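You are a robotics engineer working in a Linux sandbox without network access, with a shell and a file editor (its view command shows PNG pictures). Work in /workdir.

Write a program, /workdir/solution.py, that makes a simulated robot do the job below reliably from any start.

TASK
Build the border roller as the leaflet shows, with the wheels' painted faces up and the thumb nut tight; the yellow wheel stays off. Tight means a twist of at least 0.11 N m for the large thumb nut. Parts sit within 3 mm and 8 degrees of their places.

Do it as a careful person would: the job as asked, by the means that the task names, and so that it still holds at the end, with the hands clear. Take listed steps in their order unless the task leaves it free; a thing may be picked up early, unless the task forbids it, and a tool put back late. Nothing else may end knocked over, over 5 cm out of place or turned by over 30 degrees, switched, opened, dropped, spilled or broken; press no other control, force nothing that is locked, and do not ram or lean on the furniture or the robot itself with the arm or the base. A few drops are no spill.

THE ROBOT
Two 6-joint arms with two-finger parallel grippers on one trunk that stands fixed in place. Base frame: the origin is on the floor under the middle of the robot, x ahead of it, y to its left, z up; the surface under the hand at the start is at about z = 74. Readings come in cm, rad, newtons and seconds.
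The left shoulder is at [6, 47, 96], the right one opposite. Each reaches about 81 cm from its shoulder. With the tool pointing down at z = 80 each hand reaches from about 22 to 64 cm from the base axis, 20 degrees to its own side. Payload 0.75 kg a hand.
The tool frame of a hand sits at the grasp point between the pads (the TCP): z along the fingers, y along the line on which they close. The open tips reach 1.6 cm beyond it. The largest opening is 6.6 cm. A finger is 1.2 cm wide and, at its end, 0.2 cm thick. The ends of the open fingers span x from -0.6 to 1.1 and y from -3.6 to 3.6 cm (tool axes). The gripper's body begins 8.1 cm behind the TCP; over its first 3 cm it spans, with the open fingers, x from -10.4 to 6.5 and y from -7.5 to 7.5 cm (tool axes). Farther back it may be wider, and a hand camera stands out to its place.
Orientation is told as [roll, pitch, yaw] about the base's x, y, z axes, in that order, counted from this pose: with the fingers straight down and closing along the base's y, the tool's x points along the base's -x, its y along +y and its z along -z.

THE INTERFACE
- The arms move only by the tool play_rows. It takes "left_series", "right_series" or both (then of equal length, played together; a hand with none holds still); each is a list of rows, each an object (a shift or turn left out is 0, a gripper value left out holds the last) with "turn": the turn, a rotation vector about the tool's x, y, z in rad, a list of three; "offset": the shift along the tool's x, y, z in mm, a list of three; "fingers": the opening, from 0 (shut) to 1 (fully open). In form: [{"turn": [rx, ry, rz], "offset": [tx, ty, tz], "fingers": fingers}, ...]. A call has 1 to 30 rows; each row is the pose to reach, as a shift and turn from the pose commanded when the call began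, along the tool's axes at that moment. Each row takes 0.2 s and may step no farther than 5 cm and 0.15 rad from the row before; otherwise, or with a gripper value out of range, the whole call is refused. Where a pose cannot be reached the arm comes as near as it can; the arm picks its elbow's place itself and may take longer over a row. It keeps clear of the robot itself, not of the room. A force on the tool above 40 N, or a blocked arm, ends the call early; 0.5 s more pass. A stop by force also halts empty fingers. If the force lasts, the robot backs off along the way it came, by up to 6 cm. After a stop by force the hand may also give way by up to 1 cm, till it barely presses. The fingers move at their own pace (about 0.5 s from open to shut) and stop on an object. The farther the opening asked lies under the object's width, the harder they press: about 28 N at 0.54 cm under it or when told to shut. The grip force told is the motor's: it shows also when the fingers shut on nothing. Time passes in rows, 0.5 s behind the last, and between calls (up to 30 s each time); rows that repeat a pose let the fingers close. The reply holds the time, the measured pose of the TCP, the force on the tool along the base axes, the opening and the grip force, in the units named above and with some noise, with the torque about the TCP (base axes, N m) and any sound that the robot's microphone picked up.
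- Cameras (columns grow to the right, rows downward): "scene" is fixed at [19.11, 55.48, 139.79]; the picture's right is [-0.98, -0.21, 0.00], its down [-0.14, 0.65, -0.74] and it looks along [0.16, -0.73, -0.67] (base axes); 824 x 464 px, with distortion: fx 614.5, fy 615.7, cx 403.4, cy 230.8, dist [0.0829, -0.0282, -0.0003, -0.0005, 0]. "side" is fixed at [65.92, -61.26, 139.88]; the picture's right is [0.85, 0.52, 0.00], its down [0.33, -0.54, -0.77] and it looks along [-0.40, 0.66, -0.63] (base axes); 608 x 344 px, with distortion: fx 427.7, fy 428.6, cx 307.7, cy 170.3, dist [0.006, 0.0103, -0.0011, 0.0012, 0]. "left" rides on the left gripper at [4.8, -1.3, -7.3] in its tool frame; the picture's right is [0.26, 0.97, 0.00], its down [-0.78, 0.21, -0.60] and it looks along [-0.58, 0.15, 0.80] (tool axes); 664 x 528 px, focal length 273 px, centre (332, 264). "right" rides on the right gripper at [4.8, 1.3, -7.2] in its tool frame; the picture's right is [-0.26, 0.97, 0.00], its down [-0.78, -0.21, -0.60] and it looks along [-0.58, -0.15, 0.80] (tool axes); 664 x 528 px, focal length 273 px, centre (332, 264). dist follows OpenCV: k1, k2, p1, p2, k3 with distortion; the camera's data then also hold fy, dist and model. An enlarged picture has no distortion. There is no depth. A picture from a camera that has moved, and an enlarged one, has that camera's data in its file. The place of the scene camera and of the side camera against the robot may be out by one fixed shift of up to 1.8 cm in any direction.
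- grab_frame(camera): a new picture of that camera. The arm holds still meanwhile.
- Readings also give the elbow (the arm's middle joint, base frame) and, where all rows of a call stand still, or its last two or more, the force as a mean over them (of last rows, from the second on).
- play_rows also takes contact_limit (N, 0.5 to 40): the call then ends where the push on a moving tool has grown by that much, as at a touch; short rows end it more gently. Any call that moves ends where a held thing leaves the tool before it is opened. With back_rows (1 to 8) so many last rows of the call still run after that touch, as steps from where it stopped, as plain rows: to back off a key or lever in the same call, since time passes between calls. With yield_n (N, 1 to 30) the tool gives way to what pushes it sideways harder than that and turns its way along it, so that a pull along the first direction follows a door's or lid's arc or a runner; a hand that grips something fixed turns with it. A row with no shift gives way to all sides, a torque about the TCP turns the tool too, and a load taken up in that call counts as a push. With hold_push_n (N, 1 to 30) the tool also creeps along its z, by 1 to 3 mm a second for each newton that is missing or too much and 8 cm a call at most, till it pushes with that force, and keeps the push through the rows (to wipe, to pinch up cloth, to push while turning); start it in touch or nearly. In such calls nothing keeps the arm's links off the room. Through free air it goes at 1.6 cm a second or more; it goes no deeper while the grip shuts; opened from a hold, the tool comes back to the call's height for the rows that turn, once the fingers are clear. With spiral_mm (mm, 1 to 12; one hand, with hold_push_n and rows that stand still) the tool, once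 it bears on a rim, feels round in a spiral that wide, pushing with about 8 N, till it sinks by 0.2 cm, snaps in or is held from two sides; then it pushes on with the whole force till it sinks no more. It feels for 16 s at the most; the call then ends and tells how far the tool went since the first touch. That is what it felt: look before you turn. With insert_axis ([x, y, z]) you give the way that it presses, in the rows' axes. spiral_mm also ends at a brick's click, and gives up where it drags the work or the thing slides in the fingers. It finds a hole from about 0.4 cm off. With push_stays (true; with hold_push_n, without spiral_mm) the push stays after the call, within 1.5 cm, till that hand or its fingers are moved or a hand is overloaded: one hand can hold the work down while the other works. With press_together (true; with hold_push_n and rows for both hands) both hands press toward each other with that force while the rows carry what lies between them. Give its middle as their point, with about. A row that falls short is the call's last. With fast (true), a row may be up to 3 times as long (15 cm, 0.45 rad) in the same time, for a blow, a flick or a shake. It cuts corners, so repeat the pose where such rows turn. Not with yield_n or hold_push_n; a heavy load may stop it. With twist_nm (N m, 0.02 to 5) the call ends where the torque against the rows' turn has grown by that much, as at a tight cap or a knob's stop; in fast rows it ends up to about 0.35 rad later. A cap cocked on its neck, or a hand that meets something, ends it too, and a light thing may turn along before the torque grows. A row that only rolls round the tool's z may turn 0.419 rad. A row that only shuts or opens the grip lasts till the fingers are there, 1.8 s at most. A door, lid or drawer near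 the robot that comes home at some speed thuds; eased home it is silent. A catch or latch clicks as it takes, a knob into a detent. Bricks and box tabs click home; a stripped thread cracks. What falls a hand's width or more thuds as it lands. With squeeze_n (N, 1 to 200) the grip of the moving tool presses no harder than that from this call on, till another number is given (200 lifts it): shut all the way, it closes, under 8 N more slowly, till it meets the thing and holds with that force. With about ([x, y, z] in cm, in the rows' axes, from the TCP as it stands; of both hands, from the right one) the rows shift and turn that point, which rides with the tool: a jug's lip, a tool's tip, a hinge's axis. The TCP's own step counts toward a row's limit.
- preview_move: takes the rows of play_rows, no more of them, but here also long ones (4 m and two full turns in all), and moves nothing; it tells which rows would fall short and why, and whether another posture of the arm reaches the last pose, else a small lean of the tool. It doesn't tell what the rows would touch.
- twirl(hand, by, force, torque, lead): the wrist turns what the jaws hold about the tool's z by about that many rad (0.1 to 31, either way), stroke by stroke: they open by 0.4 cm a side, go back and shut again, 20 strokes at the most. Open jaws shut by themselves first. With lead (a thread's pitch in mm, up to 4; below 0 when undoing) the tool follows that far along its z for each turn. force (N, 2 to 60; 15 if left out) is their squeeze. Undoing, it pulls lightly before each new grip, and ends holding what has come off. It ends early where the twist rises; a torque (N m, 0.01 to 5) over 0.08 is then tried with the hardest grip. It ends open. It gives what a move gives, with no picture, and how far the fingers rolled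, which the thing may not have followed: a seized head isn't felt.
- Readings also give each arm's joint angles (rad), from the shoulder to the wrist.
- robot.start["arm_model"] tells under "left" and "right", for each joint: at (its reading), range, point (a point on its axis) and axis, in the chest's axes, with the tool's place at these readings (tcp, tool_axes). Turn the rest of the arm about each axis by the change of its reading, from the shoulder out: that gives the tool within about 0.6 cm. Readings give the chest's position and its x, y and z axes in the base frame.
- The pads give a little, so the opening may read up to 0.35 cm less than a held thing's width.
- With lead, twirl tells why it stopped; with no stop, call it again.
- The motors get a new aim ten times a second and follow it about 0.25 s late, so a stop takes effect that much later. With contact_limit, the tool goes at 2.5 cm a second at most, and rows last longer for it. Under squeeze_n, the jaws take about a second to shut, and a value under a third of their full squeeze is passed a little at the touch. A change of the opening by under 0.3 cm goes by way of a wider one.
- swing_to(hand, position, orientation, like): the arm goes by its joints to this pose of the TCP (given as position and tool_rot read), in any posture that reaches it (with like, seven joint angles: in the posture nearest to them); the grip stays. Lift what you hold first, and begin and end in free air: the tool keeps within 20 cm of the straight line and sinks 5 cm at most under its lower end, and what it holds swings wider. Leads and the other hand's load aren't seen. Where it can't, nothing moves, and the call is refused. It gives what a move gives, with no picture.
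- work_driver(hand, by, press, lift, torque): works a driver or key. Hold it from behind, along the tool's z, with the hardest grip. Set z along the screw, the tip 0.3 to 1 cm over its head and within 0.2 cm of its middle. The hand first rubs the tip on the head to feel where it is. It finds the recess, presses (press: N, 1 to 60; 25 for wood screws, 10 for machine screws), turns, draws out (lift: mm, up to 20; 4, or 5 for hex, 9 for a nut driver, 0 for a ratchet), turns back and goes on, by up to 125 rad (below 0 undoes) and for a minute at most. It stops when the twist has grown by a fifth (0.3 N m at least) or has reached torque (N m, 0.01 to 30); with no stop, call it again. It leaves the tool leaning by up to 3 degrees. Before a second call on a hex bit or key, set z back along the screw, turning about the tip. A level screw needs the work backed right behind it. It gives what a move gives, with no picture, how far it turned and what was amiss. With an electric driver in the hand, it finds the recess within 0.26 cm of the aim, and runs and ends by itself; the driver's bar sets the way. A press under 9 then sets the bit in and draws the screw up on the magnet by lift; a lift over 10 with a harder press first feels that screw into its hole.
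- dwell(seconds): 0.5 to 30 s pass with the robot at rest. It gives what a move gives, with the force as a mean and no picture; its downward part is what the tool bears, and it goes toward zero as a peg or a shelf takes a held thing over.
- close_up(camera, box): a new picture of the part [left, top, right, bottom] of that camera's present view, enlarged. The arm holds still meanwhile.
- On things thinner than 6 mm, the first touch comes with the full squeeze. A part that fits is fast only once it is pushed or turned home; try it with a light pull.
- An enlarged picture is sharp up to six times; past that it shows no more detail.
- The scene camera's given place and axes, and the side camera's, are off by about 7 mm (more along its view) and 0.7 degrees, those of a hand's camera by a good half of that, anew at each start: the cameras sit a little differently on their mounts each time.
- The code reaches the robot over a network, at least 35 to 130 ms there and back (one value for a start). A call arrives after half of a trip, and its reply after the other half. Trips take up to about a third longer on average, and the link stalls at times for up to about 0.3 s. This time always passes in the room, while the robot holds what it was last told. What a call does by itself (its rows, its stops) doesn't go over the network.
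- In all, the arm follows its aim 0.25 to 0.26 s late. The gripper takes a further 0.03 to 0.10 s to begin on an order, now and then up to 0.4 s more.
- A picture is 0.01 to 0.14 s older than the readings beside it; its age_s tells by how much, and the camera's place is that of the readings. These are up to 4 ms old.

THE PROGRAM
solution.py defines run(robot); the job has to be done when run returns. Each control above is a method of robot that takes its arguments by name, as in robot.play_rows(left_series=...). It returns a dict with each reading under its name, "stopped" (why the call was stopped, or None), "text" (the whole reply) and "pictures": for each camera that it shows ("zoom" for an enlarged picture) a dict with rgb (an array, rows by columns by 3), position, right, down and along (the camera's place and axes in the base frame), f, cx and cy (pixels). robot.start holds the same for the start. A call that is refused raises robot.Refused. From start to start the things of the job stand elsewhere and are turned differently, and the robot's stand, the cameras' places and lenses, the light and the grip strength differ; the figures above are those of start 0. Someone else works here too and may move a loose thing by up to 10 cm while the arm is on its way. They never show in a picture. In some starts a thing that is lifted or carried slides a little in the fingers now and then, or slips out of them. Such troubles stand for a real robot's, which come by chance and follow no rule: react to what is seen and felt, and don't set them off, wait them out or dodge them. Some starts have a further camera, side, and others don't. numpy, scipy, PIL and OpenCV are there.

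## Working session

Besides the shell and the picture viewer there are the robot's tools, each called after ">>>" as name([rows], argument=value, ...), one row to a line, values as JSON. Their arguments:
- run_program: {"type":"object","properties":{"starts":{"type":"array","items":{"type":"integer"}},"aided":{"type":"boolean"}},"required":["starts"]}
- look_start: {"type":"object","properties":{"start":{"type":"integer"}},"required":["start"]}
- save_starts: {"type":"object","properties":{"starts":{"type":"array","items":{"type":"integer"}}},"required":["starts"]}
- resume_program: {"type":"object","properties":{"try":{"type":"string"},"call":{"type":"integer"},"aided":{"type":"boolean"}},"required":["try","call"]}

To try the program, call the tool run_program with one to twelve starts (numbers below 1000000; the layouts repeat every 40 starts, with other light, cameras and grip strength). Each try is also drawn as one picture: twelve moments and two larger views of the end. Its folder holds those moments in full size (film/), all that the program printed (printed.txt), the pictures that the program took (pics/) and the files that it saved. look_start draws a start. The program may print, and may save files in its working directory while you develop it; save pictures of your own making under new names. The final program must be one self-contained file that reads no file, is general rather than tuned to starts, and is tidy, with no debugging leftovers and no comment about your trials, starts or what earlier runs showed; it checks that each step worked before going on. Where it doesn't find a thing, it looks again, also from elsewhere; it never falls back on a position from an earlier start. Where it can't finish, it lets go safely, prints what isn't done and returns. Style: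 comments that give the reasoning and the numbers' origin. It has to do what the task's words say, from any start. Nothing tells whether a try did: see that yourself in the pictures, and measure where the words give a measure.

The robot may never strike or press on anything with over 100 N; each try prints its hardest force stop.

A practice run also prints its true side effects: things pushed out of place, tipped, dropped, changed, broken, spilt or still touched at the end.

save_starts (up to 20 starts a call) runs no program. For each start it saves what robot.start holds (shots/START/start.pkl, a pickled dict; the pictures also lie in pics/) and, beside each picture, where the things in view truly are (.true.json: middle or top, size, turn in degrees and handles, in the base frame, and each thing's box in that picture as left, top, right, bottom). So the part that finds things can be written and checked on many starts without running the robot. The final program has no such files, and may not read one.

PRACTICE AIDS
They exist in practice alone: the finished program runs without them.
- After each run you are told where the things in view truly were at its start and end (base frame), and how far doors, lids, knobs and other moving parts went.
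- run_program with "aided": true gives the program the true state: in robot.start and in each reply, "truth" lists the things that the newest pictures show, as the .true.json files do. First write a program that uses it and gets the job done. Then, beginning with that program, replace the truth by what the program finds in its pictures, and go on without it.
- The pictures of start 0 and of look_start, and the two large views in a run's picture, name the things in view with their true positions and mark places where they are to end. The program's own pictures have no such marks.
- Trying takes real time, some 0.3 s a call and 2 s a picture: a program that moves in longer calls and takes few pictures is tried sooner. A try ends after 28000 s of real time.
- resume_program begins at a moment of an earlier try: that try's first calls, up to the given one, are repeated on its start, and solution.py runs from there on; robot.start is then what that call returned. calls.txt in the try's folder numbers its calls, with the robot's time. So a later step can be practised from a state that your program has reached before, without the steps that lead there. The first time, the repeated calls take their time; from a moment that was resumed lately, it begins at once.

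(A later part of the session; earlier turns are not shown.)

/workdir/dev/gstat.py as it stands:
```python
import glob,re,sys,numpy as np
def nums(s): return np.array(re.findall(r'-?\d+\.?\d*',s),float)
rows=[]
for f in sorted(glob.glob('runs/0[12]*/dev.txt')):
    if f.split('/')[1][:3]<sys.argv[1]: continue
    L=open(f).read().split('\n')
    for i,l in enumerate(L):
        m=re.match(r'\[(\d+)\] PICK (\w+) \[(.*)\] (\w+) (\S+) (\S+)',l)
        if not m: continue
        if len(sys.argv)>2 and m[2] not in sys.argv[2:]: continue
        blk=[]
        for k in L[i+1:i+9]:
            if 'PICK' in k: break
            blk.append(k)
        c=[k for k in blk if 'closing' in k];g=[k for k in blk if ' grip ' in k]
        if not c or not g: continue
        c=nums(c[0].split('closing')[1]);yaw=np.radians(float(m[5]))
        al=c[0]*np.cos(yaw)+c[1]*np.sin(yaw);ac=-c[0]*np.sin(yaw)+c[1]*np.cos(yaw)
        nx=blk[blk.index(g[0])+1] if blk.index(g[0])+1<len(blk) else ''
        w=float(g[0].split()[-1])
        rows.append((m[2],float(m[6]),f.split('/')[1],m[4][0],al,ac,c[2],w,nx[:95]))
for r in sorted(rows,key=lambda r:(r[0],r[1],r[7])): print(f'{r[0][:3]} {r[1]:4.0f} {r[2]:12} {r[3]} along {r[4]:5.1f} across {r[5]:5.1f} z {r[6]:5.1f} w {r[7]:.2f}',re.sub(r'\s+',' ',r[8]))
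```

```bash
cd /workdir; python3 dev/gstat.py 024 spacer | cut -c1-150; for f in runs/024*/dev.txt; do awk -v f=$f '/PICK/{p=$0} /closing/{c=$0} / grip /{g=$0} /STOPPED.*left the tool/{print f; print "   ",p,c,g; print "   ",substr($0,1,32), substr($0,120,60); n=1} /survey/&&n{print "   ",substr($0,1,260); n=0}' $f; done; grep -h TWIST runs/024*/dev.txt | cut -c1-200
```

```text
spa  -28 024_start30  r along   1.2 across   0.0 z   0.2 w 1.76 [274] in hand [ 5.73 0.84 -1.26] [-2.62 4.24 -1.13] 0.75 at [0.98 0.1 1.15] w 1.76
spa  -10 024_start17  l along  -0.3 across   1.1 z  -0.9 w 1.78 [265] in hand [ 0.62 0.67 -2.17] [1.27 0.13 0.24] 0.84 at [0.45 0.01 0.78] w 1.78
spa  -10 024_start17  l along   0.3 across  -0.4 z  -0.3 w 1.79 [108] in hand [ 0.34 -0.49 -1.44] [ 0.59 -0.46 0.11] 0.88 at [0.43 0.02 0.99] w 1.79
spa  -10 024_start8   r along   0.0 across   0.0 z   0.8 w 1.79 [246] in hand [0.63 0.42 1.12] [0.49 0.49 0.1 ] 0.88 at [0.29 0.02 1.19] w 1.79
spa  -10 024_start30  r along   0.9 across   0.2 z   0.8 w 1.84 [203] in hand [ 1.26 0.81 -1.09] [0.18 1.9 0.07] 0.84 at [0.45 0.1 0.92] w 1.84
spa  -10 024_start8   l along   0.5 across   0.6 z  -2.1 w 1.84 [102] in hand [-0.19 0.14 0.48] [-0.52 -0.76 -0.09] 0.87 at [0.33 0.02 0.85] w 1.81
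spa  -10 024_start7   r along   0.1 across  -0.9 z  -0.2 w 1.85 [193] in hand [ 0.32 -1.09 -1.66] [0.72 0.71 0.13] 0.87 at [0.44 0.06 0.86] w 1.85
spa  -10 024_start14  l along   0.1 across  -0.1 z   0.4 w 1.87 [189] in hand [-0.2 0.94 0.13] [ 0.08 -1.03 0.02] 0.9 at [0.31 0.06 1.14] w 1.87
spa  -10 024_start12  r along  -0.8 across   0.2 z  -0.4 w 1.89 [318] in hand [-0.49 -0.03 0.2 ] [ 0.49 -0.23 0.09] 0.88 at [0.26 0.07 0.99] w 1.89
spa  -10 024_start13  r along  -0.3 across  -0.5 z   0.8 w 1.89 [253] in hand [-0.81 -1.19 -0.24] [0.42 1.89 0.11] 0.88 at [0.31 0.02 1.23] w 1.89
spa   -0 024_start16  r along   1.0 across   0.9 z  -0.6 w 1.75 [179] in hand [-0.8 1.86 -1.06] [ 0.39 -0.4 -0. ] 0.8 at [0.41 0.04 0.83] w 1.75
spa    0 024_start6   r along   0.1 across   0.6 z  -1.1 w 1.75 [80] in hand [ 0.24 1.69 -0.19] [ 1.44 -0.88 0.02] 0.84 at [0.34 0.06 0.81] w 1.75
spa    0 024_start13  l along   1.1 across   0.6 z   0.8 w 1.77 [103] in hand [0.73 1.65 0.75] [ 0.29 -0.12 0. ] 0.79 at [0.46 0.1 1.07] w 1.84
spa    0 024_start10  r along   1.0 across   0.5 z   0.4 w 1.79 [101] in hand [-0.34 0.91 -0.03] [0.83 1.93 0.04] 0.83 at [0.41 0.07 1.01] w 1.79
spa    0 024_start17  l along  -0.6 across  -0.7 z   0.1 w 1.80 [184] in hand [ 0.27 -1. -0.7 ] [0.59 0.72 0. ] 0.83 at [0.28 0.02 0.85] w 1.8
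spa    0 024_start8   r along   0.1 across   0.0 z  -0.3 w 1.80 [180] in hand [ 0.57 0.03 -0.65] [0.89 0.88 0.02] 0.83 at [0.28 0.02 0.88] w 1.8
spa    0 024_start12  l along  -0.1 across  -0.2 z   0.0 w 1.81 [107] in hand [-0.89 1.13 0.14] [0.7 0.46 0.01] 0.82 at [0.34 0.06 0.98] w 1.81
spa    0 024_start15  l along   1.1 across  -0.3 z   1.0 w 1.81 [170] in hand [-0.35 0.51 1.27] [ 0.62 -1.4 0.02] 0.82 at [0.37 0.07 1.12] w 1.81
spa    0 024_start6   r along  -0.8 across   1.4 z   0.6 w 1.81 [153] in hand [-0.19 0.76 0.07] [1.17 0.32 0.02] 0.81 at [0.23 0.06 1.01] w 1.81
spa    0 024_start12  l along  -0.0 across   0.2 z   0.4 w 1.86 [173] in hand [-0.1 0.81 0.51] [ 1. -0.5 0. ] 0.85 at [0.27 0.05 1. ] w 1.86
spa    0 024_start16  r along  -0.4 across  -0.3 z   0.1 w 1.86 [102] in hand [ 0.12 0.04 -1.39] [ 0.51 -0.12 0. ] 0.83 at [0.31 0.05 0.85] w 1.86
spa    0 024_start1   l along   1.0 across  -0.5 z   0.5 w 1.87 [110] in hand [ 0.68 -0.72 -1.02] [0.51 0.47 0. ] 0.82 at [0.45 0.01 0.85] w 1.87
spa    0 024_start14  r along  -0.3 across   0.5 z   0.0 w 1.87 [104] in hand [-0.03 1.61 0.41] [0.05 2.32 0.06] 0.82 at [0.28 0.06 0.95] w 1.87
spa    0 024_start7   l along  -1.6 across  -0.3 z  -1.5 w 1.87 [109] in hand [-0.66 0.09 -0.97] [0.23 0.31 0. ] 0.84 at [0.22 0.02 0.71] w 1.87
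spa    0 024_start1   l along   0.6 across   1.2 z  -0.4 w 1.88 [184] in hand [ 1.44 1.28 -1.32] [0.59 0.12 0.01] 0.85 at [0.4 0.01 0.77] w 1.88
spa    0 024_start13  l along   0.2 across   0.6 z   0.2 w 1.88 [176] in hand [0.28 1.52 0.52] [0.69 0.3 0. ] 0.81 at [0.32 0.1 1.02] w 1.88
spa    0 024_start15  l along   0.3 across  -1.3 z   0.1 w 1.90 [99] in hand [-0.11 -0.73 -0.29] [1.21 0.47 0.01] 0.82 at [0.33 0.07 0.97] w 1.9
spa   10 024_start30  r along  -0.4 across   0.1 z  -1.4 w 1.86 [111] in hand [-0.43 0.49 -0.81] [ 0.69 0.07 -0.12] 0.87 at [0.17 0.09 0.88] w 1.86
spa   15 024_start16  l along  -0.3 across   1.3 z   0.1 w 1.81 [249] in hand [-0.11 2.04 0.52] [ 0.41 -1.45 -0.1 ] 0.81 at [0.21 0.08 1.13] w 1.81
spa   15 024_start15  l along   0.9 across  -0.3 z   1.1 w 1.82 [249] in hand [0.05 1.35 0.73] [ 2.08 -0.16 -0.52] 0.81 at [0.33 0.08 1.17] w 1.82
spa   15 024_start14  l along   0.9 across   0.3 z   1.0 w 1.83 [264] in hand [-0.53 0.94 0.87] [-0.41 0.4 0.12] 0.79 at [0.35 0.07 1.22] w 1.83
spa   15 024_start10  l along  -0.5 across  -0.2 z  -1.3 w 1.85 [178] in hand [-0.3 -0.28 0.65] [ 0.26 0.45 -0.07] 0.85 at [0.16 0. 1.03] w 1.85
spa   15 024_start1   l along  -0.1 across  -0.1 z  -0.7 w 1.88 [265] in hand [-0.15 0.41 0.18] [ 1.2 0.64 -0.3 ] 0.82 at [0.24 0.01 1.03] w 1.88
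spa   15 024_start6   r along  -0.6 across  -0.4 z  -0.2 w 1.88 [296] in hand [-0.25 0.49 1.5 ] [ 0.31 -0.32 -0.08] 0.79 at [0.14 0.04 1.14] w 1.88
spa   20 024_start10  r along   0.5 across   0.1 z  -0.9 w 1.82 [250] in hand [-0.68 0.77 1.01] [ 1.04 1.1 -0.36] 0.8 at [0.24 0.06 1.13] w 1.82
spa   25 024_start7   r along  -1.1 across   0.1 z  -0.8 w 1.84 [267] in hand [0.03 0.69 0.29] [ 0.07 -0.31 -0.03] 0.84 at [0.1 0.03 1.19] w 1.84
runs/024_start10/dev.txt
    [309] PICK nut [ 39.06 -28.29] right 90.0 0.0 [320]   closing [-0.81 -0.43  0.43] [322]   grip 2.33
    [324] STOPPED stopped in row 7 (  39.09 -27.83  88.81] 0.01 [2.8, 2.7, 4.6]
    [381] survey [('yellow', [55.6, -16.7]), ('nut', [38.1, -28.7]), ('handle', [30.6, -2.2])] -87.0 0.83735013 0.26 [59.7, -35.0, 17.4, 25.2]
runs/024_start13/dev.txt
    [315] PICK nut [29.21 21.33] left -30.0 0.0 [324]   closing [ 0.12 -0.06 -0.18] [325]   grip 2.34
    [328] STOPPED stopped in row 8 ( 9.69 21.14 89.21] 0.0 [0.8, 0.6, 0.0]
    [382] survey [('yellow', [50.5, -6.9]), ('nut', [34.1, 16.3]), ('handle', [26.2, 1.8])] -33.0 0.8989344 0.33 [59.4, -25.0, 26.8, 20.2]
[547]   TWIST 0.28 [0.0, 0.0, 0.25, 0.23, 0.27, 0.28, 0.3, 0.22, 0.39]
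[583]   TWIST 0.0 [0.0, 0.0, 0.47]
[574]   TWIST 0.27 [0.0, 0.0, 0.22, 0.2, 0.25, 0.31, 0.24, 0.27, 0.28, 0.26]
[680]   TWIST 0.31 [0.0, 0.0, 0.25, 0.27, 0.19, 0.31, 0.32]
[522]   TWIST 0.37 [0.0, 0.0, 0.37, 0.37]
[514]   TWIST 0.23 [0.0, 0.0, 0.23, 0.21, 0.21, 0.26, 0.23, 0.48]
[521]   TWIST 0.31 [0.0, 0.0, -0.02, 0.0, 0.03, 0.17, 0.19, 0.2, 0.22, 0.23, 0.23, 0.26, 0.31, 0.42]
[536]   TWIST 0.24 [0.0, 0.0, 0.05, 0.01, 0.08, 0.03, 0.13, 0.2, 0.21, 0.24, 0.4]
[608]   TWIST 0.32 [0.0, 0.0, 0.05, 0.11, 0.17, 0.27, 0.28, 0.32, 0.36]
[563]   TWIST 0.3 [0.0, 0.0, 0.32, 0.3]
[540]   TWIST 0.37 [0.0, 0.0, -0.14, 0.07, 0.07, 0.03, 0.05, 0.03, 0.11, 0.21, 0.27, 0.37, 0.41]
[514]   TWIST 0.32 [0.0, 0.0, 0.14, 0.14, 0.23, 0.27, 0.29, 0.2, 0.25, 0.36, 0.32]
```

View /workdir/runs/024_start13/film.png

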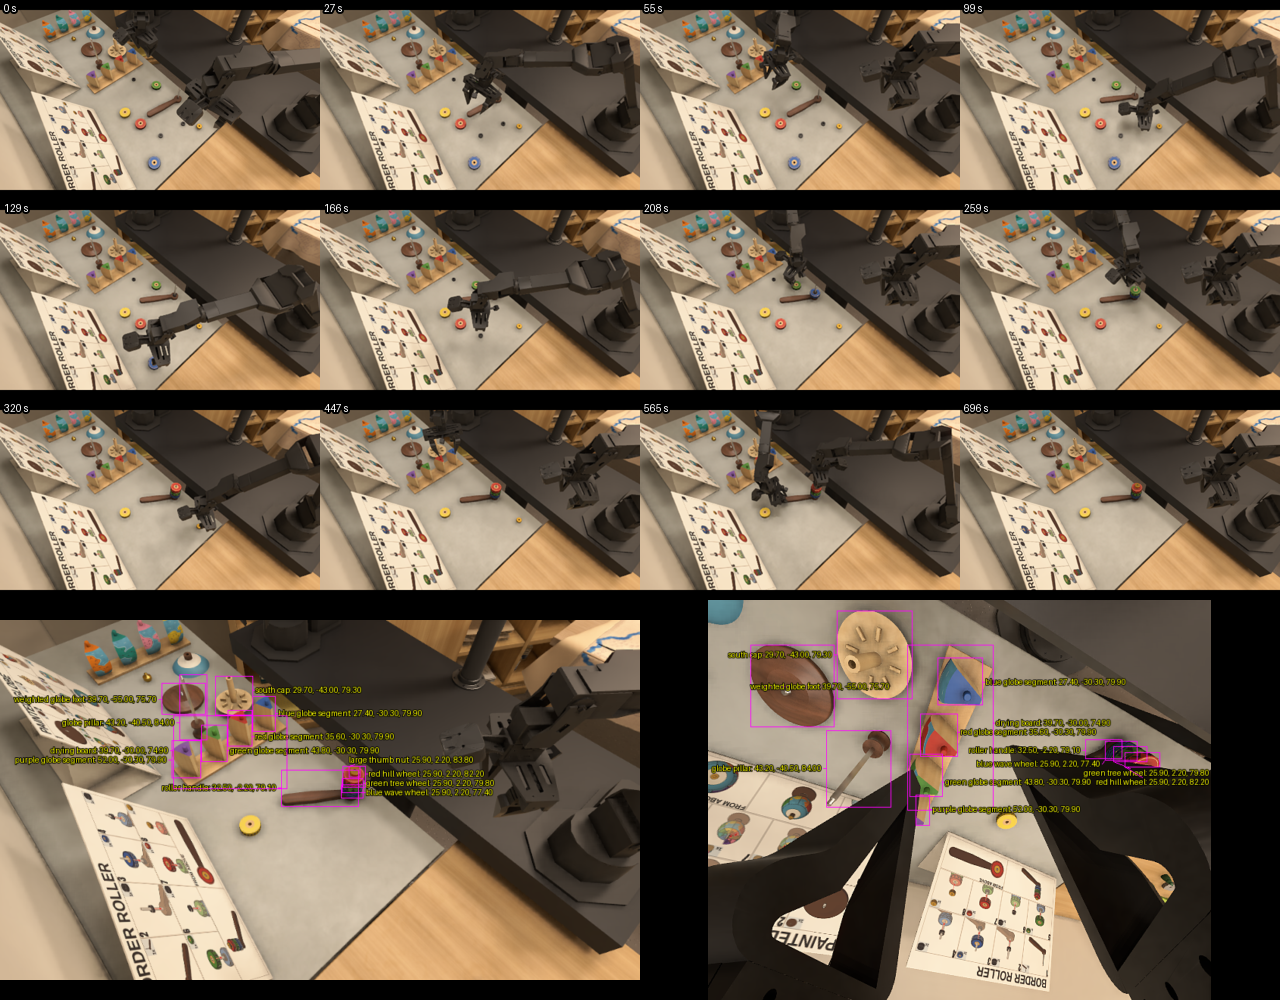

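>>> run_program(starts=[18,19,20,22,23,24,26,28,29,32,34,39])

```text
start 18: the program ran to its end; ended at 540 s after 395 calls; force stops 0; side effects: none; picture: runs/025_start18/film.png
truly, at the start (base frame, cm): roller handle middle [28.1, -5.2, 79.1], turned -165.0 degrees; black spacer middle [19.9, -19.0, 74.4], turned 49.0 degrees; blue wave wheel middle [45.9, -2.6, 74.8], turned 7.0 degrees; black spacer middle [29.0, -20.7, 74.4], turned 43.0 degrees; green tree wheel middle [35.1, 7.0, 74.8], turned -101.0 degrees; black spacer middle [29.2, -26.5, 74.4], turned 48.0 degrees; red hill wheel middle [46.9, 13.6, 74.8], turned -53.0 degrees; large thumb nut middle [35.5, 13.6, 74.7], turned -74.0 degrees; yellow road wheel middle [45.7, -12.0, 74.8], turned -129.0 degrees; red globe segment middle [30.6, -35.3, 79.9], turned -90.0 degrees; green globe segment middle [38.8, -35.3, 79.9], turned -90.0 degrees; blue globe segment middle [22.4, -35.3, 79.9], turned -90.0 degrees; purple globe segment middle [47.0, -35.3, 79.9], turned -90.0 degrees; drying board middle [34.7, -35.0, 74.9], turned -90.0 degrees; model hut middle [38.8, 42.8, 75.3], turned 180.0 degrees; leaflet middle [66.6, -6.6, 87.3], turned -100.0 degrees
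truly, at the end (base frame, cm): roller handle middle [28.9, -7.6, 79.1], turned -77.0 degrees; black spacer middle [27.2, 0.1, 81.0], turned -117.0 degrees; blue wave wheel middle [27.2, 0.2, 77.4], turned 96.0 degrees; black spacer middle [27.2, 0.1, 76.2], turned -33.0 degrees; green tree wheel middle [27.2, 0.1, 79.8], turned -162.0 degrees; black spacer middle [27.2, 0.2, 78.6], turned -28.0 degrees; red hill wheel middle [27.2, 0.2, 82.2], turned 80.0 degrees; large thumb nut middle [27.1, 0.2, 83.8], turned -55.0 degrees; red globe segment middle [30.6, -35.3, 79.9], turned -90.0 degrees; blue globe segment middle [22.4, -35.3, 79.9], turned -90.0 degrees; green globe segment middle [38.8, -35.3, 79.9], turned -90.0 degrees; drying board middle [34.7, -35.0, 74.9], turned -90.0 degrees; purple globe segment middle [47.0, -35.3, 79.9], turned -90.0 degrees; globe pillar middle [38.2, -45.5, 84.0], turned 180.0 degrees; south cap middle [24.7, -48.0, 79.3], turned -90.0 degrees; long sand layer middle [34.0, 52.4, 74.5], turned -90.0 degrees
The roller is built and its nut is tight.

start 19: the program ran to its end; ended at 608 s after 427 calls; force stops 0; side effects: none; picture: runs/025_start19/film.png
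truly, at the start (base frame, cm): roller handle middle [32.4, -3.2, 79.1], turned -160.0 degrees; black spacer middle [32.3, -12.4, 74.4], turned 8.0 degrees; blue wave wheel middle [54.3, 7.1, 74.8], turned -87.0 degrees; black spacer middle [31.0, 9.1, 74.4], turned 136.0 degrees; green tree wheel middle [40.4, -15.3, 74.8], turned 5.0 degrees; black spacer middle [45.7, 5.0, 74.4], turned -97.0 degrees; red hill wheel middle [25.4, 19.4, 74.8], turned 67.0 degrees; large thumb nut middle [36.4, 10.7, 74.7], turned 116.0 degrees; red globe segment middle [35.6, -30.3, 79.9], turned -90.0 degrees; blue globe segment middle [27.4, -30.3, 79.9], turned -90.0 degrees; yellow road wheel middle [50.7, -7.0, 74.8], turned -129.0 degrees; green globe segment middle [43.8, -30.3, 79.9], turned -90.0 degrees; drying board middle [39.7, -30.0, 74.9], turned -90.0 degrees; purple globe segment middle [52.0, -30.3, 79.9], turned -90.0 degrees; globe pillar middle [43.2, -40.5, 84.0], turned -180.0 degrees; south cap middle [29.7, -43.0, 79.3], turned -90.0 degrees
truly, at the end (base frame, cm): roller handle middle [26.3, -8.2, 79.1], turned -84.0 degrees; black spacer middle [25.5, -0.2, 76.2], turned -9.0 degrees; blue wave wheel middle [25.5, -0.2, 77.4], turned -179.0 degrees; black spacer middle [25.5, -0.2, 81.0], turned -109.0 degrees; green tree wheel middle [25.5, -0.2, 79.8], turned -12.0 degrees; black spacer middle [25.5, -0.2, 78.6], turned 173.0 degrees; red hill wheel middle [25.5, -0.2, 82.2], turned 37.0 degrees; large thumb nut middle [25.5, -0.2, 83.8], turned 131.0 degrees; blue globe segment middle [27.4, -30.3, 79.9], turned -90.0 degrees; red globe segment middle [35.6, -30.3, 79.9], turned -90.0 degrees; green globe segment middle [43.8, -30.3, 79.9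], turned -90.0 degrees; south cap middle [29.7, -43.0, 79.3], turned -90.0 degrees; drying board middle [39.7, -30.0, 74.9], turned -90.0 degrees; globe pillar middle [43.2, -40.5, 84.0], turned -180.0 degrees; purple globe segment middle [52.0, -30.3, 79.9], turned -90.0 degrees; weighted globe foot middle [39.7, -55.0, 75.7], turned -90.0 degrees
Looking again: the spacer part is not where it was.
The roller is built and its nut is tight.

start 20: the program ran to its end; ended at 613 s after 428 calls; force stops 0; side effects: none; picture: runs/025_start20/film.png
truly, at the start (base frame, cm): roller handle middle [32.3, 3.9, 79.1], turned 151.0 degrees; black spacer middle [41.1, 14.3, 74.4], turned -16.0 degrees; blue wave wheel middle [55.7, 13.9, 74.8], turned -108.0 degrees; black spacer middle [49.2, 19.1, 74.4], turned -116.0 degrees; green tree wheel middle [31.7, -10.1, 74.8], turned -138.0 degrees; black spacer middle [40.0, -5.8, 74.4], turned -42.0 degrees; red hill wheel middle [28.7, 29.2, 74.8], turned 48.0 degrees; large thumb nut middle [47.7, 29.9, 74.7], turned -78.0 degrees; red globe segment middle [35.6, -20.3, 79.9], turned -90.0 degrees; blue globe segment middle [27.4, -20.3, 79.9], turned -90.0 degrees; green globe segment middle [43.8, -20.3, 79.9], turned -90.0 degrees; drying board middle [39.7, -20.0, 74.9], turned -90.0 degrees; yellow road wheel middle [50.7, 3.0, 74.8], turned -129.0 degrees; purple globe segment middle [52.0, -20.3, 79.9], turned -90.0 degrees; globe pillar middle [43.2, -30.5, 84.0], turned 180.0 degrees; south cap middle [29.7, -33.0, 79.3], turned -90.0 degrees
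truly, at the end (base frame, cm): roller handle middle [25.5, 9.5, 79.1], turned 76.0 degrees; black spacer middle [23.6, 1.8, 76.2], turned 25.0 degrees; blue wave wheel middle [23.6, 1.8, 77.4], turned 132.0 degrees; black spacer middle [23.6, 1.8, 78.6], turned -178.0 degrees; green tree wheel middle [23.6, 1.8, 79.8], turned 146.0 degrees; black spacer middle [23.6, 1.8, 81.0], turned -73.0 degrees; red hill wheel middle [23.6, 1.8, 82.2], turned -2.0 degrees; large thumb nut middle [23.6, 1.8, 83.8], turned -125.0 degrees; blue globe segment middle [27.4, -20.3, 79.9], turned -90.0 degrees; red globe segment middle [35.6, -20.3, 79.9], turned -90.0 degrees; south cap middle [29.7, -33.0, 79.3], turned -90.0 degrees; globe pillar middle [43.2, -30.5, 84.0], turned 180.0 degrees; green globe segment middle [43.8, -20.3, 79.9], turned -90.0 degrees; drying board middle [39.7, -20.0, 74.9], turned -90.0 degrees; weighted globe foot middle [39.7, -45.0, 75.7], turned -90.0 degrees; purple globe segment middle [52.0, -20.3, 79.9], turned -90.0 degrees
Looking again: the left arm was stopped: stopped in row 7 (left hand): the held thing left the tool; the commanded pose is now the measured one.
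The roller is built and its nut is tight.

start 22: the program ran to its end; ended at 547 s after 380 calls; force stops 0; side effects: none; picture: runs/025_start22/film.png
truly, at the start (base frame, cm): roller handle middle [31.5, -4.5, 79.1], turned -155.0 degrees; black spacer middle [20.8, 12.8, 74.4], turned 71.0 degrees; blue wave wheel middle [48.0, -1.3, 74.8], turned -34.0 degrees; black spacer middle [45.0, 18.4, 74.4], turned 16.0 degrees; green tree wheel middle [27.7, -16.2, 74.8], turned -46.0 degrees; black spacer middle [38.2, 7.0, 74.4], turned -110.0 degrees; red hill wheel middle [27.8, 8.5, 74.8], turned 33.0 degrees; large thumb nut middle [31.3, 17.8, 74.7], turned -45.0 degrees; green globe segment middle [38.8, -35.3, 79.9], turned -90.0 degrees; purple globe segment middle [47.0, -35.3, 79.9], turned -90.0 degrees; red globe segment middle [30.6, -35.3, 79.9], turned -90.0 degrees; drying board middle [34.7, -35.0, 74.9], turned -90.0 degrees; yellow road wheel middle [45.7, -12.0, 74.8], turned -129.0 degrees; blue globe segment middle [22.4, -35.3, 79.9], turned -90.0 degrees; globe pillar middle [38.2, -45.5, 84.0], turned -180.0 degrees; leaflet middle [64.8, -5.7, 87.3], turned -93.0 degrees
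truly, at the end (base frame, cm): roller handle middle [32.1, -9.2, 79.1], turned -64.0 degrees; black spacer middle [28.6, -2.1, 81.0], turned -95.0 degrees; blue wave wheel middle [28.6, -2.1, 77.4], turned 27.0 degrees; black spacer middle [28.6, -2.0, 76.2], turned 61.0 degrees; green tree wheel middle [28.6, -2.1, 79.8], turned 0.0 degrees; black spacer middle [28.6, -2.1, 78.6], turned -50.0 degrees; red hill wheel middle [28.6, -2.1, 82.2], turned -28.0 degrees; large thumb nut middle [28.6, -2.1, 83.8], turned 15.0 degrees; red globe segment middle [30.6, -35.3, 79.9], turned -90.0 degrees; blue globe segment middle [22.4, -35.3, 79.9], turned -90.0 degrees; green globe segment middle [38.8, -35.3, 79.9], turned -90.0 degrees; drying board middle [34.7, -35.0, 74.9], turned -90.0 degrees; purple globe segment middle [47.0, -35.3, 79.9], turned -90.0 degrees; globe pillar middle [38.2, -45.5, 84.0], turned -180.0 degrees; south cap middle [24.7, -48.0, 79.3], turned -90.0 degrees; model hut middle [38.8, 42.8, 75.3], turned 180.0 degrees
The roller is built and its nut is tight.

start 23: the program ran to its end; ended at 538 s after 405 calls; force stops 0; side effects: none; picture: runs/025_start23/film.png
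truly, at the start (base frame, cm): roller handle middle [35.0, -5.1, 79.1], turned -107.0 degrees; black spacer middle [35.1, 23.7, 74.4], turned 166.0 degrees; blue wave wheel middle [38.4, 14.2, 74.8], turned -12.0 degrees; black spacer middle [49.6, 16.7, 74.4], turned 112.0 degrees; green tree wheel middle [47.8, 5.5, 74.8], turned -102.0 degrees; black spacer middle [27.5, 0.5, 74.4], turned -165.0 degrees; red hill wheel middle [25.6, 17.0, 74.8], turned 60.0 degrees; large thumb nut middle [24.1, -16.4, 74.7], turned 52.0 degrees; yellow road wheel middle [45.7, -7.0, 74.8], turned -129.0 degrees; red globe segment middle [30.6, -30.3, 79.9], turned -90.0 degrees; green globe segment middle [38.8, -30.3, 79.9], turned -90.0 degrees; blue globe segment middle [22.4, -30.3, 79.9], turned -90.0 degrees; purple globe segment middle [47.0, -30.3, 79.9], turned -90.0 degrees; drying board middle [34.7, -30.0, 74.9], turned -90.0 degrees; leaflet middle [65.0, 1.5, 87.3], turned -95.0 degrees; globe pillar middle [38.2, -40.5, 84.0], turned -180.0 degrees
truly, at the end (base frame, cm): roller handle middle [30.2, -9.2, 79.1], turned -44.0 degrees; black spacer middle [24.4, -3.7, 78.6], turned -149.0 degrees; blue wave wheel middle [24.4, -3.7, 77.4], turned -148.0 degrees; black spacer middle [24.4, -3.8, 76.2], turned -22.0 degrees; green tree wheel middle [24.4, -3.7, 79.8], turned -57.0 degrees; black spacer middle [24.4, -3.7, 81.0], turned -32.0 degrees; red hill wheel middle [24.4, -3.7, 82.2], turned 74.0 degrees; large thumb nut middle [24.4, -3.7, 83.8], turned 111.0 degrees; red globe segment middle [30.6, -30.3, 79.9], turned -90.0 degrees; blue globe segment middle [22.4, -30.3, 79.9], turned -90.0 degrees; green globe segment middle [38.8, -30.3, 79.9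], turned -90.0 degrees; globe pillar middle [38.2, -40.5, 84.0], turned -180.0 degrees; drying board middle [34.7, -30.0, 74.9], turned -90.0 degrees; south cap middle [24.7, -43.0, 79.3], turned -90.0 degrees; purple globe segment middle [47.0, -30.3, 79.9], turned -90.0 degrees; model hut middle [38.8, 47.8, 75.3], turned 180.0 degrees
The roller is built and its nut is tight.

start 24: the program ran to its end; ended at 612 s after 429 calls; force stops 0; side effects: none; picture: runs/025_start24/film.png
truly, at the start (base frame, cm): roller handle middle [29.1, 3.1, 79.1], turned -161.0 degrees; black spacer middle [53.0, 10.0, 74.4], turned 161.0 degrees; blue wave wheel middle [37.7, 16.8, 74.8], turned 155.0 degrees; black spacer middle [29.6, 14.3, 74.4], turned 83.0 degrees; green tree wheel middle [40.2, -12.5, 74.8], turned 96.0 degrees; black spacer middle [28.4, 20.1, 74.4], turned -89.0 degrees; red hill wheel middle [42.8, 26.7, 74.8], turned -86.0 degrees; large thumb nut middle [36.6, -5.8, 74.7], turned -49.0 degrees; red globe segment middle [30.6, -25.3, 79.9], turned -90.0 degrees; green globe segment middle [38.8, -25.3, 79.9], turned -90.0 degrees; yellow road wheel middle [45.7, -2.0, 74.8], turned -129.0 degrees; blue globe segment middle [22.4, -25.3, 79.9], turned -90.0 degrees; purple globe segment middle [47.0, -25.3, 79.9], turned -90.0 degrees; drying board middle [34.7, -25.0, 74.9], turned -90.0 degrees; globe pillar middle [38.2, -35.5, 84.0], turned -180.0 degrees; leaflet middle [66.9, 1.5, 87.3], turned -87.0 degrees
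truly, at the end (base frame, cm): roller handle middle [27.0, -4.0, 79.1], turned -71.0 degrees; black spacer middle [24.4, 3.5, 81.0], turned 142.0 degrees; blue wave wheel middle [24.4, 3.5, 77.4], turned 31.0 degrees; black spacer middle [24.4, 3.6, 78.6], turned -68.0 degrees; green tree wheel middle [24.4, 3.5, 79.8], turned 21.0 degrees; black spacer middle [24.4, 3.5, 76.2], turned -74.0 degrees; red hill wheel middle [24.4, 3.5, 82.2], turned -116.0 degrees; large thumb nut middle [24.4, 3.5, 83.8], turned -111.0 degrees; red globe segment middle [30.6, -25.3, 79.9], turned -90.0 degrees; blue globe segment middle [22.4, -25.3, 79.9], turned -90.0 degrees; green globe segment middle [38.8, -25.3, 79.9], turned -90.0 degrees; globe pillar middle [38.2, -35.5, 84.0], turned -180.0 degrees; south cap middle [24.7, -38.0, 79.3], turned -90.0 degrees; drying board middle [34.7, -25.0, 74.9], turned -90.0 degrees; purple globe segment middle [47.0, -25.3, 79.9], turned -90.0 degrees; weighted globe foot middle [34.7, -50.0, 75.7], turned -90.0 degrees
Looking again: the spacer part is not where it was.
The roller is built and its nut is tight.

start 26: the program ran to its end; ended at 540 s after 397 calls; force stops 0; side effects: none; picture: runs/025_start26/film.png
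truly, at the start (base frame, cm): roller handle middle [37.5, 2.7, 79.1], turned -162.0 degrees; black spacer middle [53.2, -9.1, 74.4], turned -63.0 degrees; blue wave wheel middle [56.2, 12.6, 74.8], turned 143.0 degrees; black spacer middle [47.4, 19.8, 74.4], turned 50.0 degrees; green tree wheel middle [42.6, -9.8, 74.8], turned -174.0 degrees; black spacer middle [41.9, 26.2, 74.4], turned -161.0 degrees; red hill wheel middle [46.1, 13.5, 74.8], turned -73.0 degrees; large thumb nut middle [33.4, -10.4, 74.7], turned 175.0 degrees; blue globe segment middle [32.4, -25.3, 79.9], turned -90.0 degrees; red globe segment middle [40.6, -25.3, 79.9], turned -90.0 degrees; green globe segment middle [48.8, -25.3, 79.9], turned -90.0 degrees; drying board middle [44.7, -25.0, 74.9], turned -90.0 degrees; yellow road wheel middle [55.7, -2.0, 74.8], turned -129.0 degrees; purple globe segment middle [57.0, -25.3, 79.9], turned -90.0 degrees; globe pillar middle [48.2, -35.5, 84.0], turned 180.0 degrees; south cap middle [34.7, -38.0, 79.3], turned -90.0 degrees
truly, at the end (base frame, cm): roller handle middle [28.5, 10.0, 79.1], turned 86.0 degrees; black spacer middle [28.0, 2.0, 81.0], turned -109.0 degrees; blue wave wheel middle [28.0, 2.0, 77.4], turned 67.0 degrees; black spacer middle [28.0, 2.1, 78.6], turned 22.0 degrees; green tree wheel middle [28.0, 2.0, 79.8], turned 124.0 degrees; black spacer middle [28.0, 2.0, 76.2], turned -122.0 degrees; red hill wheel middle [28.0, 2.0, 82.2], turned -74.0 degrees; large thumb nut middle [28.0, 2.0, 83.8], turned 129.0 degrees; blue globe segment middle [32.4, -25.3, 79.9], turned -90.0 degrees; red globe segment middle [40.6, -25.3, 79.9], turned -90.0 degrees; south cap middle [34.7, -38.0, 79.3], turned -90.0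 degrees; green globe segment middle [48.8, -25.3, 79.9], turned -90.0 degrees; globe pillar middle [48.2, -35.5, 84.0], turned 180.0 degrees; drying board middle [44.7, -25.0, 74.9], turned -90.0 degrees; purple globe segment middle [57.0, -25.3, 79.9], turned -90.0 degrees; weighted globe foot middle [44.7, -50.0, 75.7], turned -90.0 degrees
The roller is built and its nut is tight.

start 28: the program ran to its end; ended at 585 s after 422 calls; force stops 0; side effects: none; picture: runs/025_start28/film.png
truly, at the start (base frame, cm): roller handle middle [28.9, 2.2, 79.1], turned -148.0 degrees; black spacer middle [49.7, 13.0, 74.4], turned 21.0 degrees; blue wave wheel middle [47.9, 29.3, 74.8], turned -158.0 degrees; black spacer middle [31.4, 17.2, 74.4], turned 12.0 degrees; green tree wheel middle [26.0, -14.2, 74.8], turned 81.0 degrees; black spacer middle [30.9, 12.5, 74.4], turned -10.0 degrees; red hill wheel middle [29.7, 23.9, 74.8], turned 142.0 degrees; large thumb nut middle [38.7, 15.9, 74.7], turned -143.0 degrees; yellow road wheel middle [45.7, -2.0, 74.8], turned -129.0 degrees; red globe segment middle [30.6, -25.3, 79.9], turned -90.0 degrees; green globe segment middle [38.8, -25.3, 79.9], turned -90.0 degrees; blue globe segment middle [22.4, -25.3, 79.9], turned -90.0 degrees; purple globe segment middle [47.0, -25.3, 79.9], turned -90.0 degrees; drying board middle [34.7, -25.0, 74.9], turned -90.0 degrees; model hut middle [38.8, 52.8, 75.3], turned 180.0 degrees; leaflet middle [64.1, 9.7, 87.3], turned -89.0 degrees
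truly, at the end (base frame, cm): roller handle middle [31.3, -3.6, 79.1], turned -45.0 degrees; blue wave wheel middle [25.7, 2.1, 77.4], turned -172.0 degrees; black spacer middle [25.7, 2.1, 76.2], turned 68.0 degrees; green tree wheel middle [25.7, 2.1, 79.8], turned -12.0 degrees; black spacer middle [25.7, 2.1, 78.6], turned -129.0 degrees; red hill wheel middle [25.7, 2.1, 82.2], turned 138.0 degrees; large thumb nut middle [25.7, 2.1, 83.8], turned -159.0 degrees; blue globe segment middle [22.4, -25.3, 79.9], turned -90.0 degrees; red globe segment middle [30.6, -25.3, 79.9], turned -90.0 degrees; green globe segment middle [38.8, -25.3, 79.9], turned -90.0 degrees; globe pillar middle [38.2, -35.5, 84.0], turned 180.0 degrees; south cap middle [24.7, -38.0, 79.3], turned -90.0 degrees; drying board middle [34.7, -25.0, 74.9], turned -90.0 degrees; purple globe segment middle [47.0, -25.3, 79.9], turned -90.0 degrees; weighted globe foot middle [34.7, -50.0, 75.7], turned -90.0 degrees; model hut middle [38.8, 52.8, 75.3], turned 180.0 degrees
Looking again: the left arm was stopped: stopped in row 7 (left hand): the held thing left the tool; the commanded pose is now the measured one.
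The roller is built and its nut is tight.

start 29: the program ran to its end; ended at 758 s after 487 calls; force stops 0; side effects: none; picture: runs/025_start29/film.png
truly, at the start (base frame, cm): roller handle middle [37.0, -0.8, 79.1], turned -141.0 degrees; black spacer middle [24.0, -11.3, 74.4], turned 0.0 degrees; blue wave wheel middle [33.6, 17.6, 74.8], turned 118.0 degrees; black spacer middle [36.6, 24.4, 74.4], turned -170.0 degrees; green tree wheel middle [42.3, 12.3, 74.8], turned -86.0 degrees; black spacer middle [56.4, 2.9, 74.4], turned 66.0 degrees; red hill wheel middle [35.5, -19.1, 74.8], turned -69.0 degrees; large thumb nut middle [49.9, 3.4, 74.7], turned -27.0 degrees; red globe segment middle [35.6, -30.3, 79.9], turned -90.0 degrees; blue globe segment middle [27.4, -30.3, 79.9], turned -90.0 degrees; green globe segment middle [43.8, -30.3, 79.9], turned -90.0 degrees; yellow road wheel middle [50.7, -7.0, 74.8], turned -129.0 degrees; drying board middle [39.7, -30.0, 74.9], turned -90.0 degrees; purple globe segment middle [52.0, -30.3, 79.9], turned -90.0 degrees; globe pillar middle [43.2, -40.5, 84.0], turned 180.0 degrees; south cap middle [29.7, -43.0, 79.3], turned -90.0 degrees
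truly, at the end (base frame, cm): roller handle middle [27.6, -5.8, 79.1], turned -84.0 degrees; black spacer middle [26.7, 2.1, 81.0], turned -41.0 degrees; blue wave wheel middle [26.7, 2.1, 77.4], turned 100.0 degrees; black spacer middle [26.7, 2.1, 76.2], turned -118.0 degrees; green tree wheel middle [26.7, 2.1, 79.8], turned -106.0 degrees; black spacer middle [26.7, 2.1, 78.6], turned 2.0 degrees; red hill wheel middle [26.7, 2.1, 82.2], turned -164.0 degrees; large thumb nut middle [26.7, 2.1, 83.8], turned -41.0 degrees; blue globe segment middle [27.4, -30.3, 79.9], turned -90.0 degrees; red globe segment middle [35.6, -30.3, 79.9], turned -90.0 degrees; green globe segment middle [43.8, -30.3, 79.9], turned -90.0 degrees; south cap middle [29.7, -43.0, 79.3], turned -90.0 degrees; drying board middle [39.7, -30.0, 74.9], turned -90.0 degrees; globe pillar middle [43.2, -40.5, 84.0], turned 180.0 degrees; purple globe segment middle [52.0, -30.3, 79.9], turned -90.0 degrees; model hut middle [43.8, 47.8, 75.3], turned 180.0 degrees
Looking again: the fingers did not close on the part.
Looking again: the spacer part is not where it was.
The roller is built and its nut is tight.

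start 32: the program ran to its end; ended at 542 s after 392 calls; force stops 0; side effects: none; picture: runs/025_start32/film.png
truly, at the start (base frame, cm): roller handle middle [34.6, 5.4, 79.1], turned -119.0 degrees; black spacer middle [44.0, 13.2, 74.4], turned 105.0 degrees; blue wave wheel middle [22.0, 15.5, 74.8], turned 3.0 degrees; black spacer middle [27.4, -17.5, 74.4], turned -29.0 degrees; green tree wheel middle [29.1, -9.2, 74.8], turned 116.0 degrees; black spacer middle [50.3, 8.6, 74.4], turned 70.0 degrees; red hill wheel middle [39.6, 22.3, 74.8], turned -149.0 degrees; large thumb nut middle [23.8, 8.6, 74.7], turned 61.0 degrees; red globe segment middle [30.6, -25.3, 79.9], turned -90.0 degrees; blue globe segment middle [22.4, -25.3, 79.9], turned -90.0 degrees; green globe segment middle [38.8, -25.3, 79.9], turned -90.0 degrees; yellow road wheel middle [45.7, -2.0, 74.8], turned -129.0 degrees; model hut middle [38.8, 52.8, 75.3], turned 180.0 degrees; drying board middle [34.7, -25.0, 74.9], turned -90.0 degrees; purple globe segment middle [47.0, -25.3, 79.9], turned -90.0 degrees; lighthouse tower middle [40.8, 58.4, 76.2], turned -175.0 degrees
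truly, at the end (base frame, cm): roller handle middle [33.2, -3.8, 79.1], turned -26.0 degrees; black spacer middle [26.0, -0.3, 76.2], turned 155.0 degrees; blue wave wheel middle [26.0, -0.4, 77.4], turned 52.0 degrees; black spacer middle [26.0, -0.4, 81.0], turned -103.0 degrees; green tree wheel middle [26.0, -0.4, 79.8], turned 161.0 degrees; black spacer middle [26.0, -0.4, 78.6], turned -17.0 degrees; red hill wheel middle [26.0, -0.4, 82.2], turned -148.0 degrees; large thumb nut middle [26.0, -0.4, 83.8], turned 171.0 degrees; red globe segment middle [30.6, -25.3, 79.9], turned -90.0 degrees; blue globe segment middle [22.4, -25.3, 79.9], turned -90.0 degrees; green globe segment middle [38.8, -25.3, 79.9], turned -90.0 degrees; globe pillar middle [38.2, -35.5, 84.0], turned 180.0 degrees; south cap middle [24.7, -38.0, 79.3], turned -90.0 degrees; drying board middle [34.7, -25.0, 74.9], turned -90.0 degrees; purple globe segment middle [47.0, -25.3, 79.9], turned -90.0 degrees; weighted globe foot middle [34.7, -50.0, 75.7], turned -90.0 degrees
The roller is built and its nut is tight.

start 34: the program ran to its end; ended at 548 s after 385 calls; force stops 0; side effects: none; picture: runs/025_start34/film.png
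truly, at the start (base frame, cm): roller handle middle [36.0, -1.0, 79.1], turned -172.0 degrees; black spacer middle [30.9, 10.0, 74.4], turned -82.0 degrees; blue wave wheel middle [54.3, 14.0, 74.8], turned -29.0 degrees; black spacer middle [43.4, 5.9, 74.4], turned -56.0 degrees; green tree wheel middle [38.5, -9.9, 74.8], turned -61.0 degrees; black spacer middle [45.0, -18.2, 74.4], turned -69.0 degrees; red hill wheel middle [34.7, 19.3, 74.8], turned -151.0 degrees; large thumb nut middle [43.0, 20.1, 74.7], turned 18.0 degrees; red globe segment middle [35.6, -30.3, 79.9], turned -90.0 degrees; yellow road wheel middle [50.7, -7.0, 74.8], turned -129.0 degrees; blue globe segment middle [27.4, -30.3, 79.9], turned -90.0 degrees; green globe segment middle [43.8, -30.3, 79.9], turned -90.0 degrees; drying board middle [39.7, -30.0, 74.9], turned -90.0 degrees; purple globe segment middle [52.0, -30.3, 79.9], turned -90.0 degrees; model hut middle [43.8, 47.8, 75.3], turned 180.0 degrees; lighthouse tower middle [45.8, 53.4, 76.2], turned -175.0 degrees
truly, at the end (base frame, cm): roller handle middle [27.5, -8.3, 79.1], turned -86.0 degrees; black spacer middle [27.0, -0.3, 81.0], turned -141.0 degrees; blue wave wheel middle [26.9, -0.3, 77.4], turned -134.0 degrees; black spacer middle [26.9, -0.3, 78.6], turned -147.0 degrees; green tree wheel middle [26.9, -0.3, 79.8], turned -75.0 degrees; black spacer middle [26.9, -0.3, 76.2], turned -159.0 degrees; red hill wheel middle [27.0, -0.3, 82.2], turned -133.0 degrees; large thumb nut middle [27.0, -0.3, 83.8], turned 18.0 degrees; blue globe segment middle [27.4, -30.3, 79.9], turned -90.0 degrees; red globe segment middle [35.6, -30.3, 79.9], turned -90.0 degrees; green globe segment middle [43.8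, -30.3, 79.9], turned -90.0 degrees; south cap middle [29.7, -43.0, 79.3], turned -90.0 degrees; drying board middle [39.7, -30.0, 74.9], turned -90.0 degrees; globe pillar middle [43.2, -40.5, 84.0], turned -180.0 degrees; purple globe segment middle [52.0, -30.3, 79.9], turned -90.0 degrees; weighted globe foot middle [39.7, -55.0, 75.7], turned -90.0 degrees
The roller is built and its nut is tight.

start 39: the program ran to its end; ended at 617 s after 427 calls; force stops 0; side effects: none; picture: runs/025_start39/film.png
truly, at the start (base frame, cm): roller handle middle [34.1, 2.0, 79.1], turned -167.0 degrees; black spacer middle [43.9, 22.9, 74.4], turned -43.0 degrees; blue wave wheel middle [28.1, 20.3, 74.8], turned 9.0 degrees; black spacer middle [38.4, 17.4, 74.4], turned -80.0 degrees; green tree wheel middle [39.0, -15.8, 74.8], turned 104.0 degrees; black spacer middle [51.3, -0.3, 74.4], turned 121.0 degrees; red hill wheel middle [53.4, 8.2, 74.8], turned -53.0 degrees; large thumb nut middle [33.4, 11.0, 74.7], turned 48.0 degrees; red globe segment middle [35.6, -30.3, 79.9], turned -90.0 degrees; blue globe segment middle [27.4, -30.3, 79.9], turned -90.0 degrees; yellow road wheel middle [50.7, -7.0, 74.8], turned -129.0 degrees; green globe segment middle [43.8, -30.3, 79.9], turned -90.0 degrees; drying board middle [39.7, -30.0, 74.9], turned -90.0 degrees; purple globe segment middle [52.0, -30.3, 79.9], turned -90.0 degrees; globe pillar middle [43.2, -40.5, 84.0], turned -180.0 degrees; south cap middle [29.7, -43.0, 79.3], turned -90.0 degrees
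truly, at the end (base frame, cm): roller handle middle [28.2, -8.0, 79.1], turned -77.0 degrees; blue wave wheel middle [26.5, -0.2, 77.4], turned 12.0 degrees; black spacer middle [26.4, -0.2, 78.6], turned -170.0 degrees; green tree wheel middle [26.4, -0.3, 79.8], turned 73.0 degrees; black spacer middle [26.4, -0.3, 81.0], turned -175.0 degrees; red hill wheel middle [26.5, -0.3, 82.2], turned -46.0 degrees; large thumb nut middle [26.4, -0.3, 83.8], turned 39.0 degrees; blue globe segment middle [27.4, -30.3, 79.9], turned -90.0 degrees; red globe segment middle [35.6, -30.3, 79.9], turned -90.0 degrees; green globe segment middle [43.8, -30.3, 79.9], turned -90.0 degrees; south cap middle [29.7, -43.0, 79.3], turned -90.0 degrees; drying board middle [39.7, -30.0, 74.9], turned -90.0 degrees; globe pillar middle [43.2, -40.5, 84.0], turned -180.0 degrees; purple globe segment middle [52.0, -30.3, 79.9], turned -90.0 degrees; model hut middle [43.8, 47.8, 75.3], turned 180.0 degrees; weighted globe foot middle [39.7, -55.0, 75.7], turned -90.0 degrees
Looking again: the left arm was stopped: stopped in row 7 (left hand): the held thing left the tool; the commanded pose is now the measured one.
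The roller is built and its nut is tight.
```

```bash
cd /workdir; grep -v errors runs/025_start29/dev.txt | grep -B7 -A12 "did not close" | cut -c1-250; for f in runs/025*/dev.txt; do awk -v f=$f '/PICK/{p=$0} /closing/{c=$0} / grip /{g=$0} /STOPPED.*left the tool/{print f; print "   ",p,c,g; print "   ",substr($0,1,32), substr($0,120,60); n=1} /survey/&&n{print "   ",substr($0,1,260); n=0}' $f; done; ls shots | tr '\n' ' '; ls shots/3 shots/3/pics
```

```text
[91]   set down [ 1.42 -2.68 10.17]
[94] THREAD cost 0 -0.0
[94] PICK spacer [36.03 24.44] left -30.0 0.0
[98]   find spacer [1.77 0.35] 0.7 spacer
[100]   find spacer [ 0.31 -0.23] 0.73 spacer
[110]   closing [ 6.78 -8.47  0.37]
[112]   grip 0.0
[112] SETBACK the fingers did not close on the part
[172] survey [('blue', [33.0, 17.7]), ('green', [41.9, 12.4]), ('red', [35.1, -19.1]), ('yellow', [50.3, -7.0]), ('spacer', [23.5, -11.4]), ('spacer', [55.9, 3.0]), ('spacer', [35.9, 25.6]), ('nut', [49.4, 3.5]), ('handle', [26.0, 1.8])] -81.0 0.8188
[172] THREAD cost 1 -0.0
[172] PICK spacer [35.9  25.59] left -60.0 0.0
[194]   find spacer [ 0.53 -0.08] 0.72 spacer
[196]   find spacer [0.68 0.24] 0.7 spacer
[200]   closing [-0.14  0.57  0.25]
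[201]   grip 1.81
[203]   in hand [ 0.27  0.61 -0.52] [1.2  0.03 0.01] 0.84 at [0.24 0.05 0.84] w 1.81
[208]   work [-2.23  1.67] 0.71
[208]   tip [0.32 0.44] 0.74
[210]   in hand [-0.26  0.04  1.54] [ 0.17 -0.64  0.01] 0.84 at [0.22 0.06 0.99] w 1.81
[214]   aimed [-0.84  0.1  -0.37]
runs/025_start20/dev.txt
    [271] PICK red [29.06 28.98] left -30.0 0.0 [283]   closing [ 0.63 -1.74 -0.02] [284]   grip 4.94
    [287] STOPPED stopped in row 7 ( 9.5  28.78 89.34] 0.0 [0.0, -1.0, 5.0]
    [341] survey [('red', [30.4, 29.9]), ('yellow', [50.7, 2.7]), ('nut', [48.0, 29.5]), ('handle', [24.4, 1.6])] 78.0 0.85227793 0.33 [59.8, -16.0, 36.6, 20.4]
runs/025_start28/dev.txt
    [274] PICK red [29.85 23.9 ] left -45.0 0.0 [282]   closing [-0.41 -0.1  -0.58] [283]   grip 5.04
    [285] STOPPED stopped in row 7 ( 0.11 23.72 89.36] 0.0 [1.4, -0.7, 3.2]
    [339] survey [('red', [29.9, 24.0]), ('yellow', [46.0, -1.8]), ('nut', [38.9, 16.0]), ('handle', [26.2, 1.8])] -45.0 0.9283676 0.33 [53.9, -20.2, 31.8, 18.6]
runs/025_start39/dev.txt
    [130] PICK blue [28.28 20.44] left -15.0 0.0 [138]   closing [ 0.16 -0.06 -0.09] [140]   grip 5.06
    [142] STOPPED stopped in row 7 ( 8.69 20.44 89.14] 0.0 [1.1, -0.5, 5.0]
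    [196] survey [('blue', [27.9, 19.7]), ('green', [39.0, -15.7]), ('red', [53.4, 8.1]), ('yellow', [50.6, -7.0]), ('spacer', [51.3, -0.4]), ('spacer', [38.5, 17.4]), ('nut', [33.5, 11.1]), ('handle', [26.0, -0.4])] -78.0 0.91332555 0.35 [57.5, -25.2, 26.8, 20.2]
0 1 10 11 12 13 14 15 16 17 18 19 2 20 21 22 23 24 25 26 27 28 29 3 30 31 32 33 34 35 36 37 38 39 4 5 6 7 8 9 shots/3:
pics
start.pkl

shots/3/pics:
000_left.json
000_left.png
000_left.true.json
000_right.json
000_right.png
000_right.true.json
000_scene.json
000_scene.png
000_scene.true.json
000_side.json
000_side.png
000_side.true.json
```

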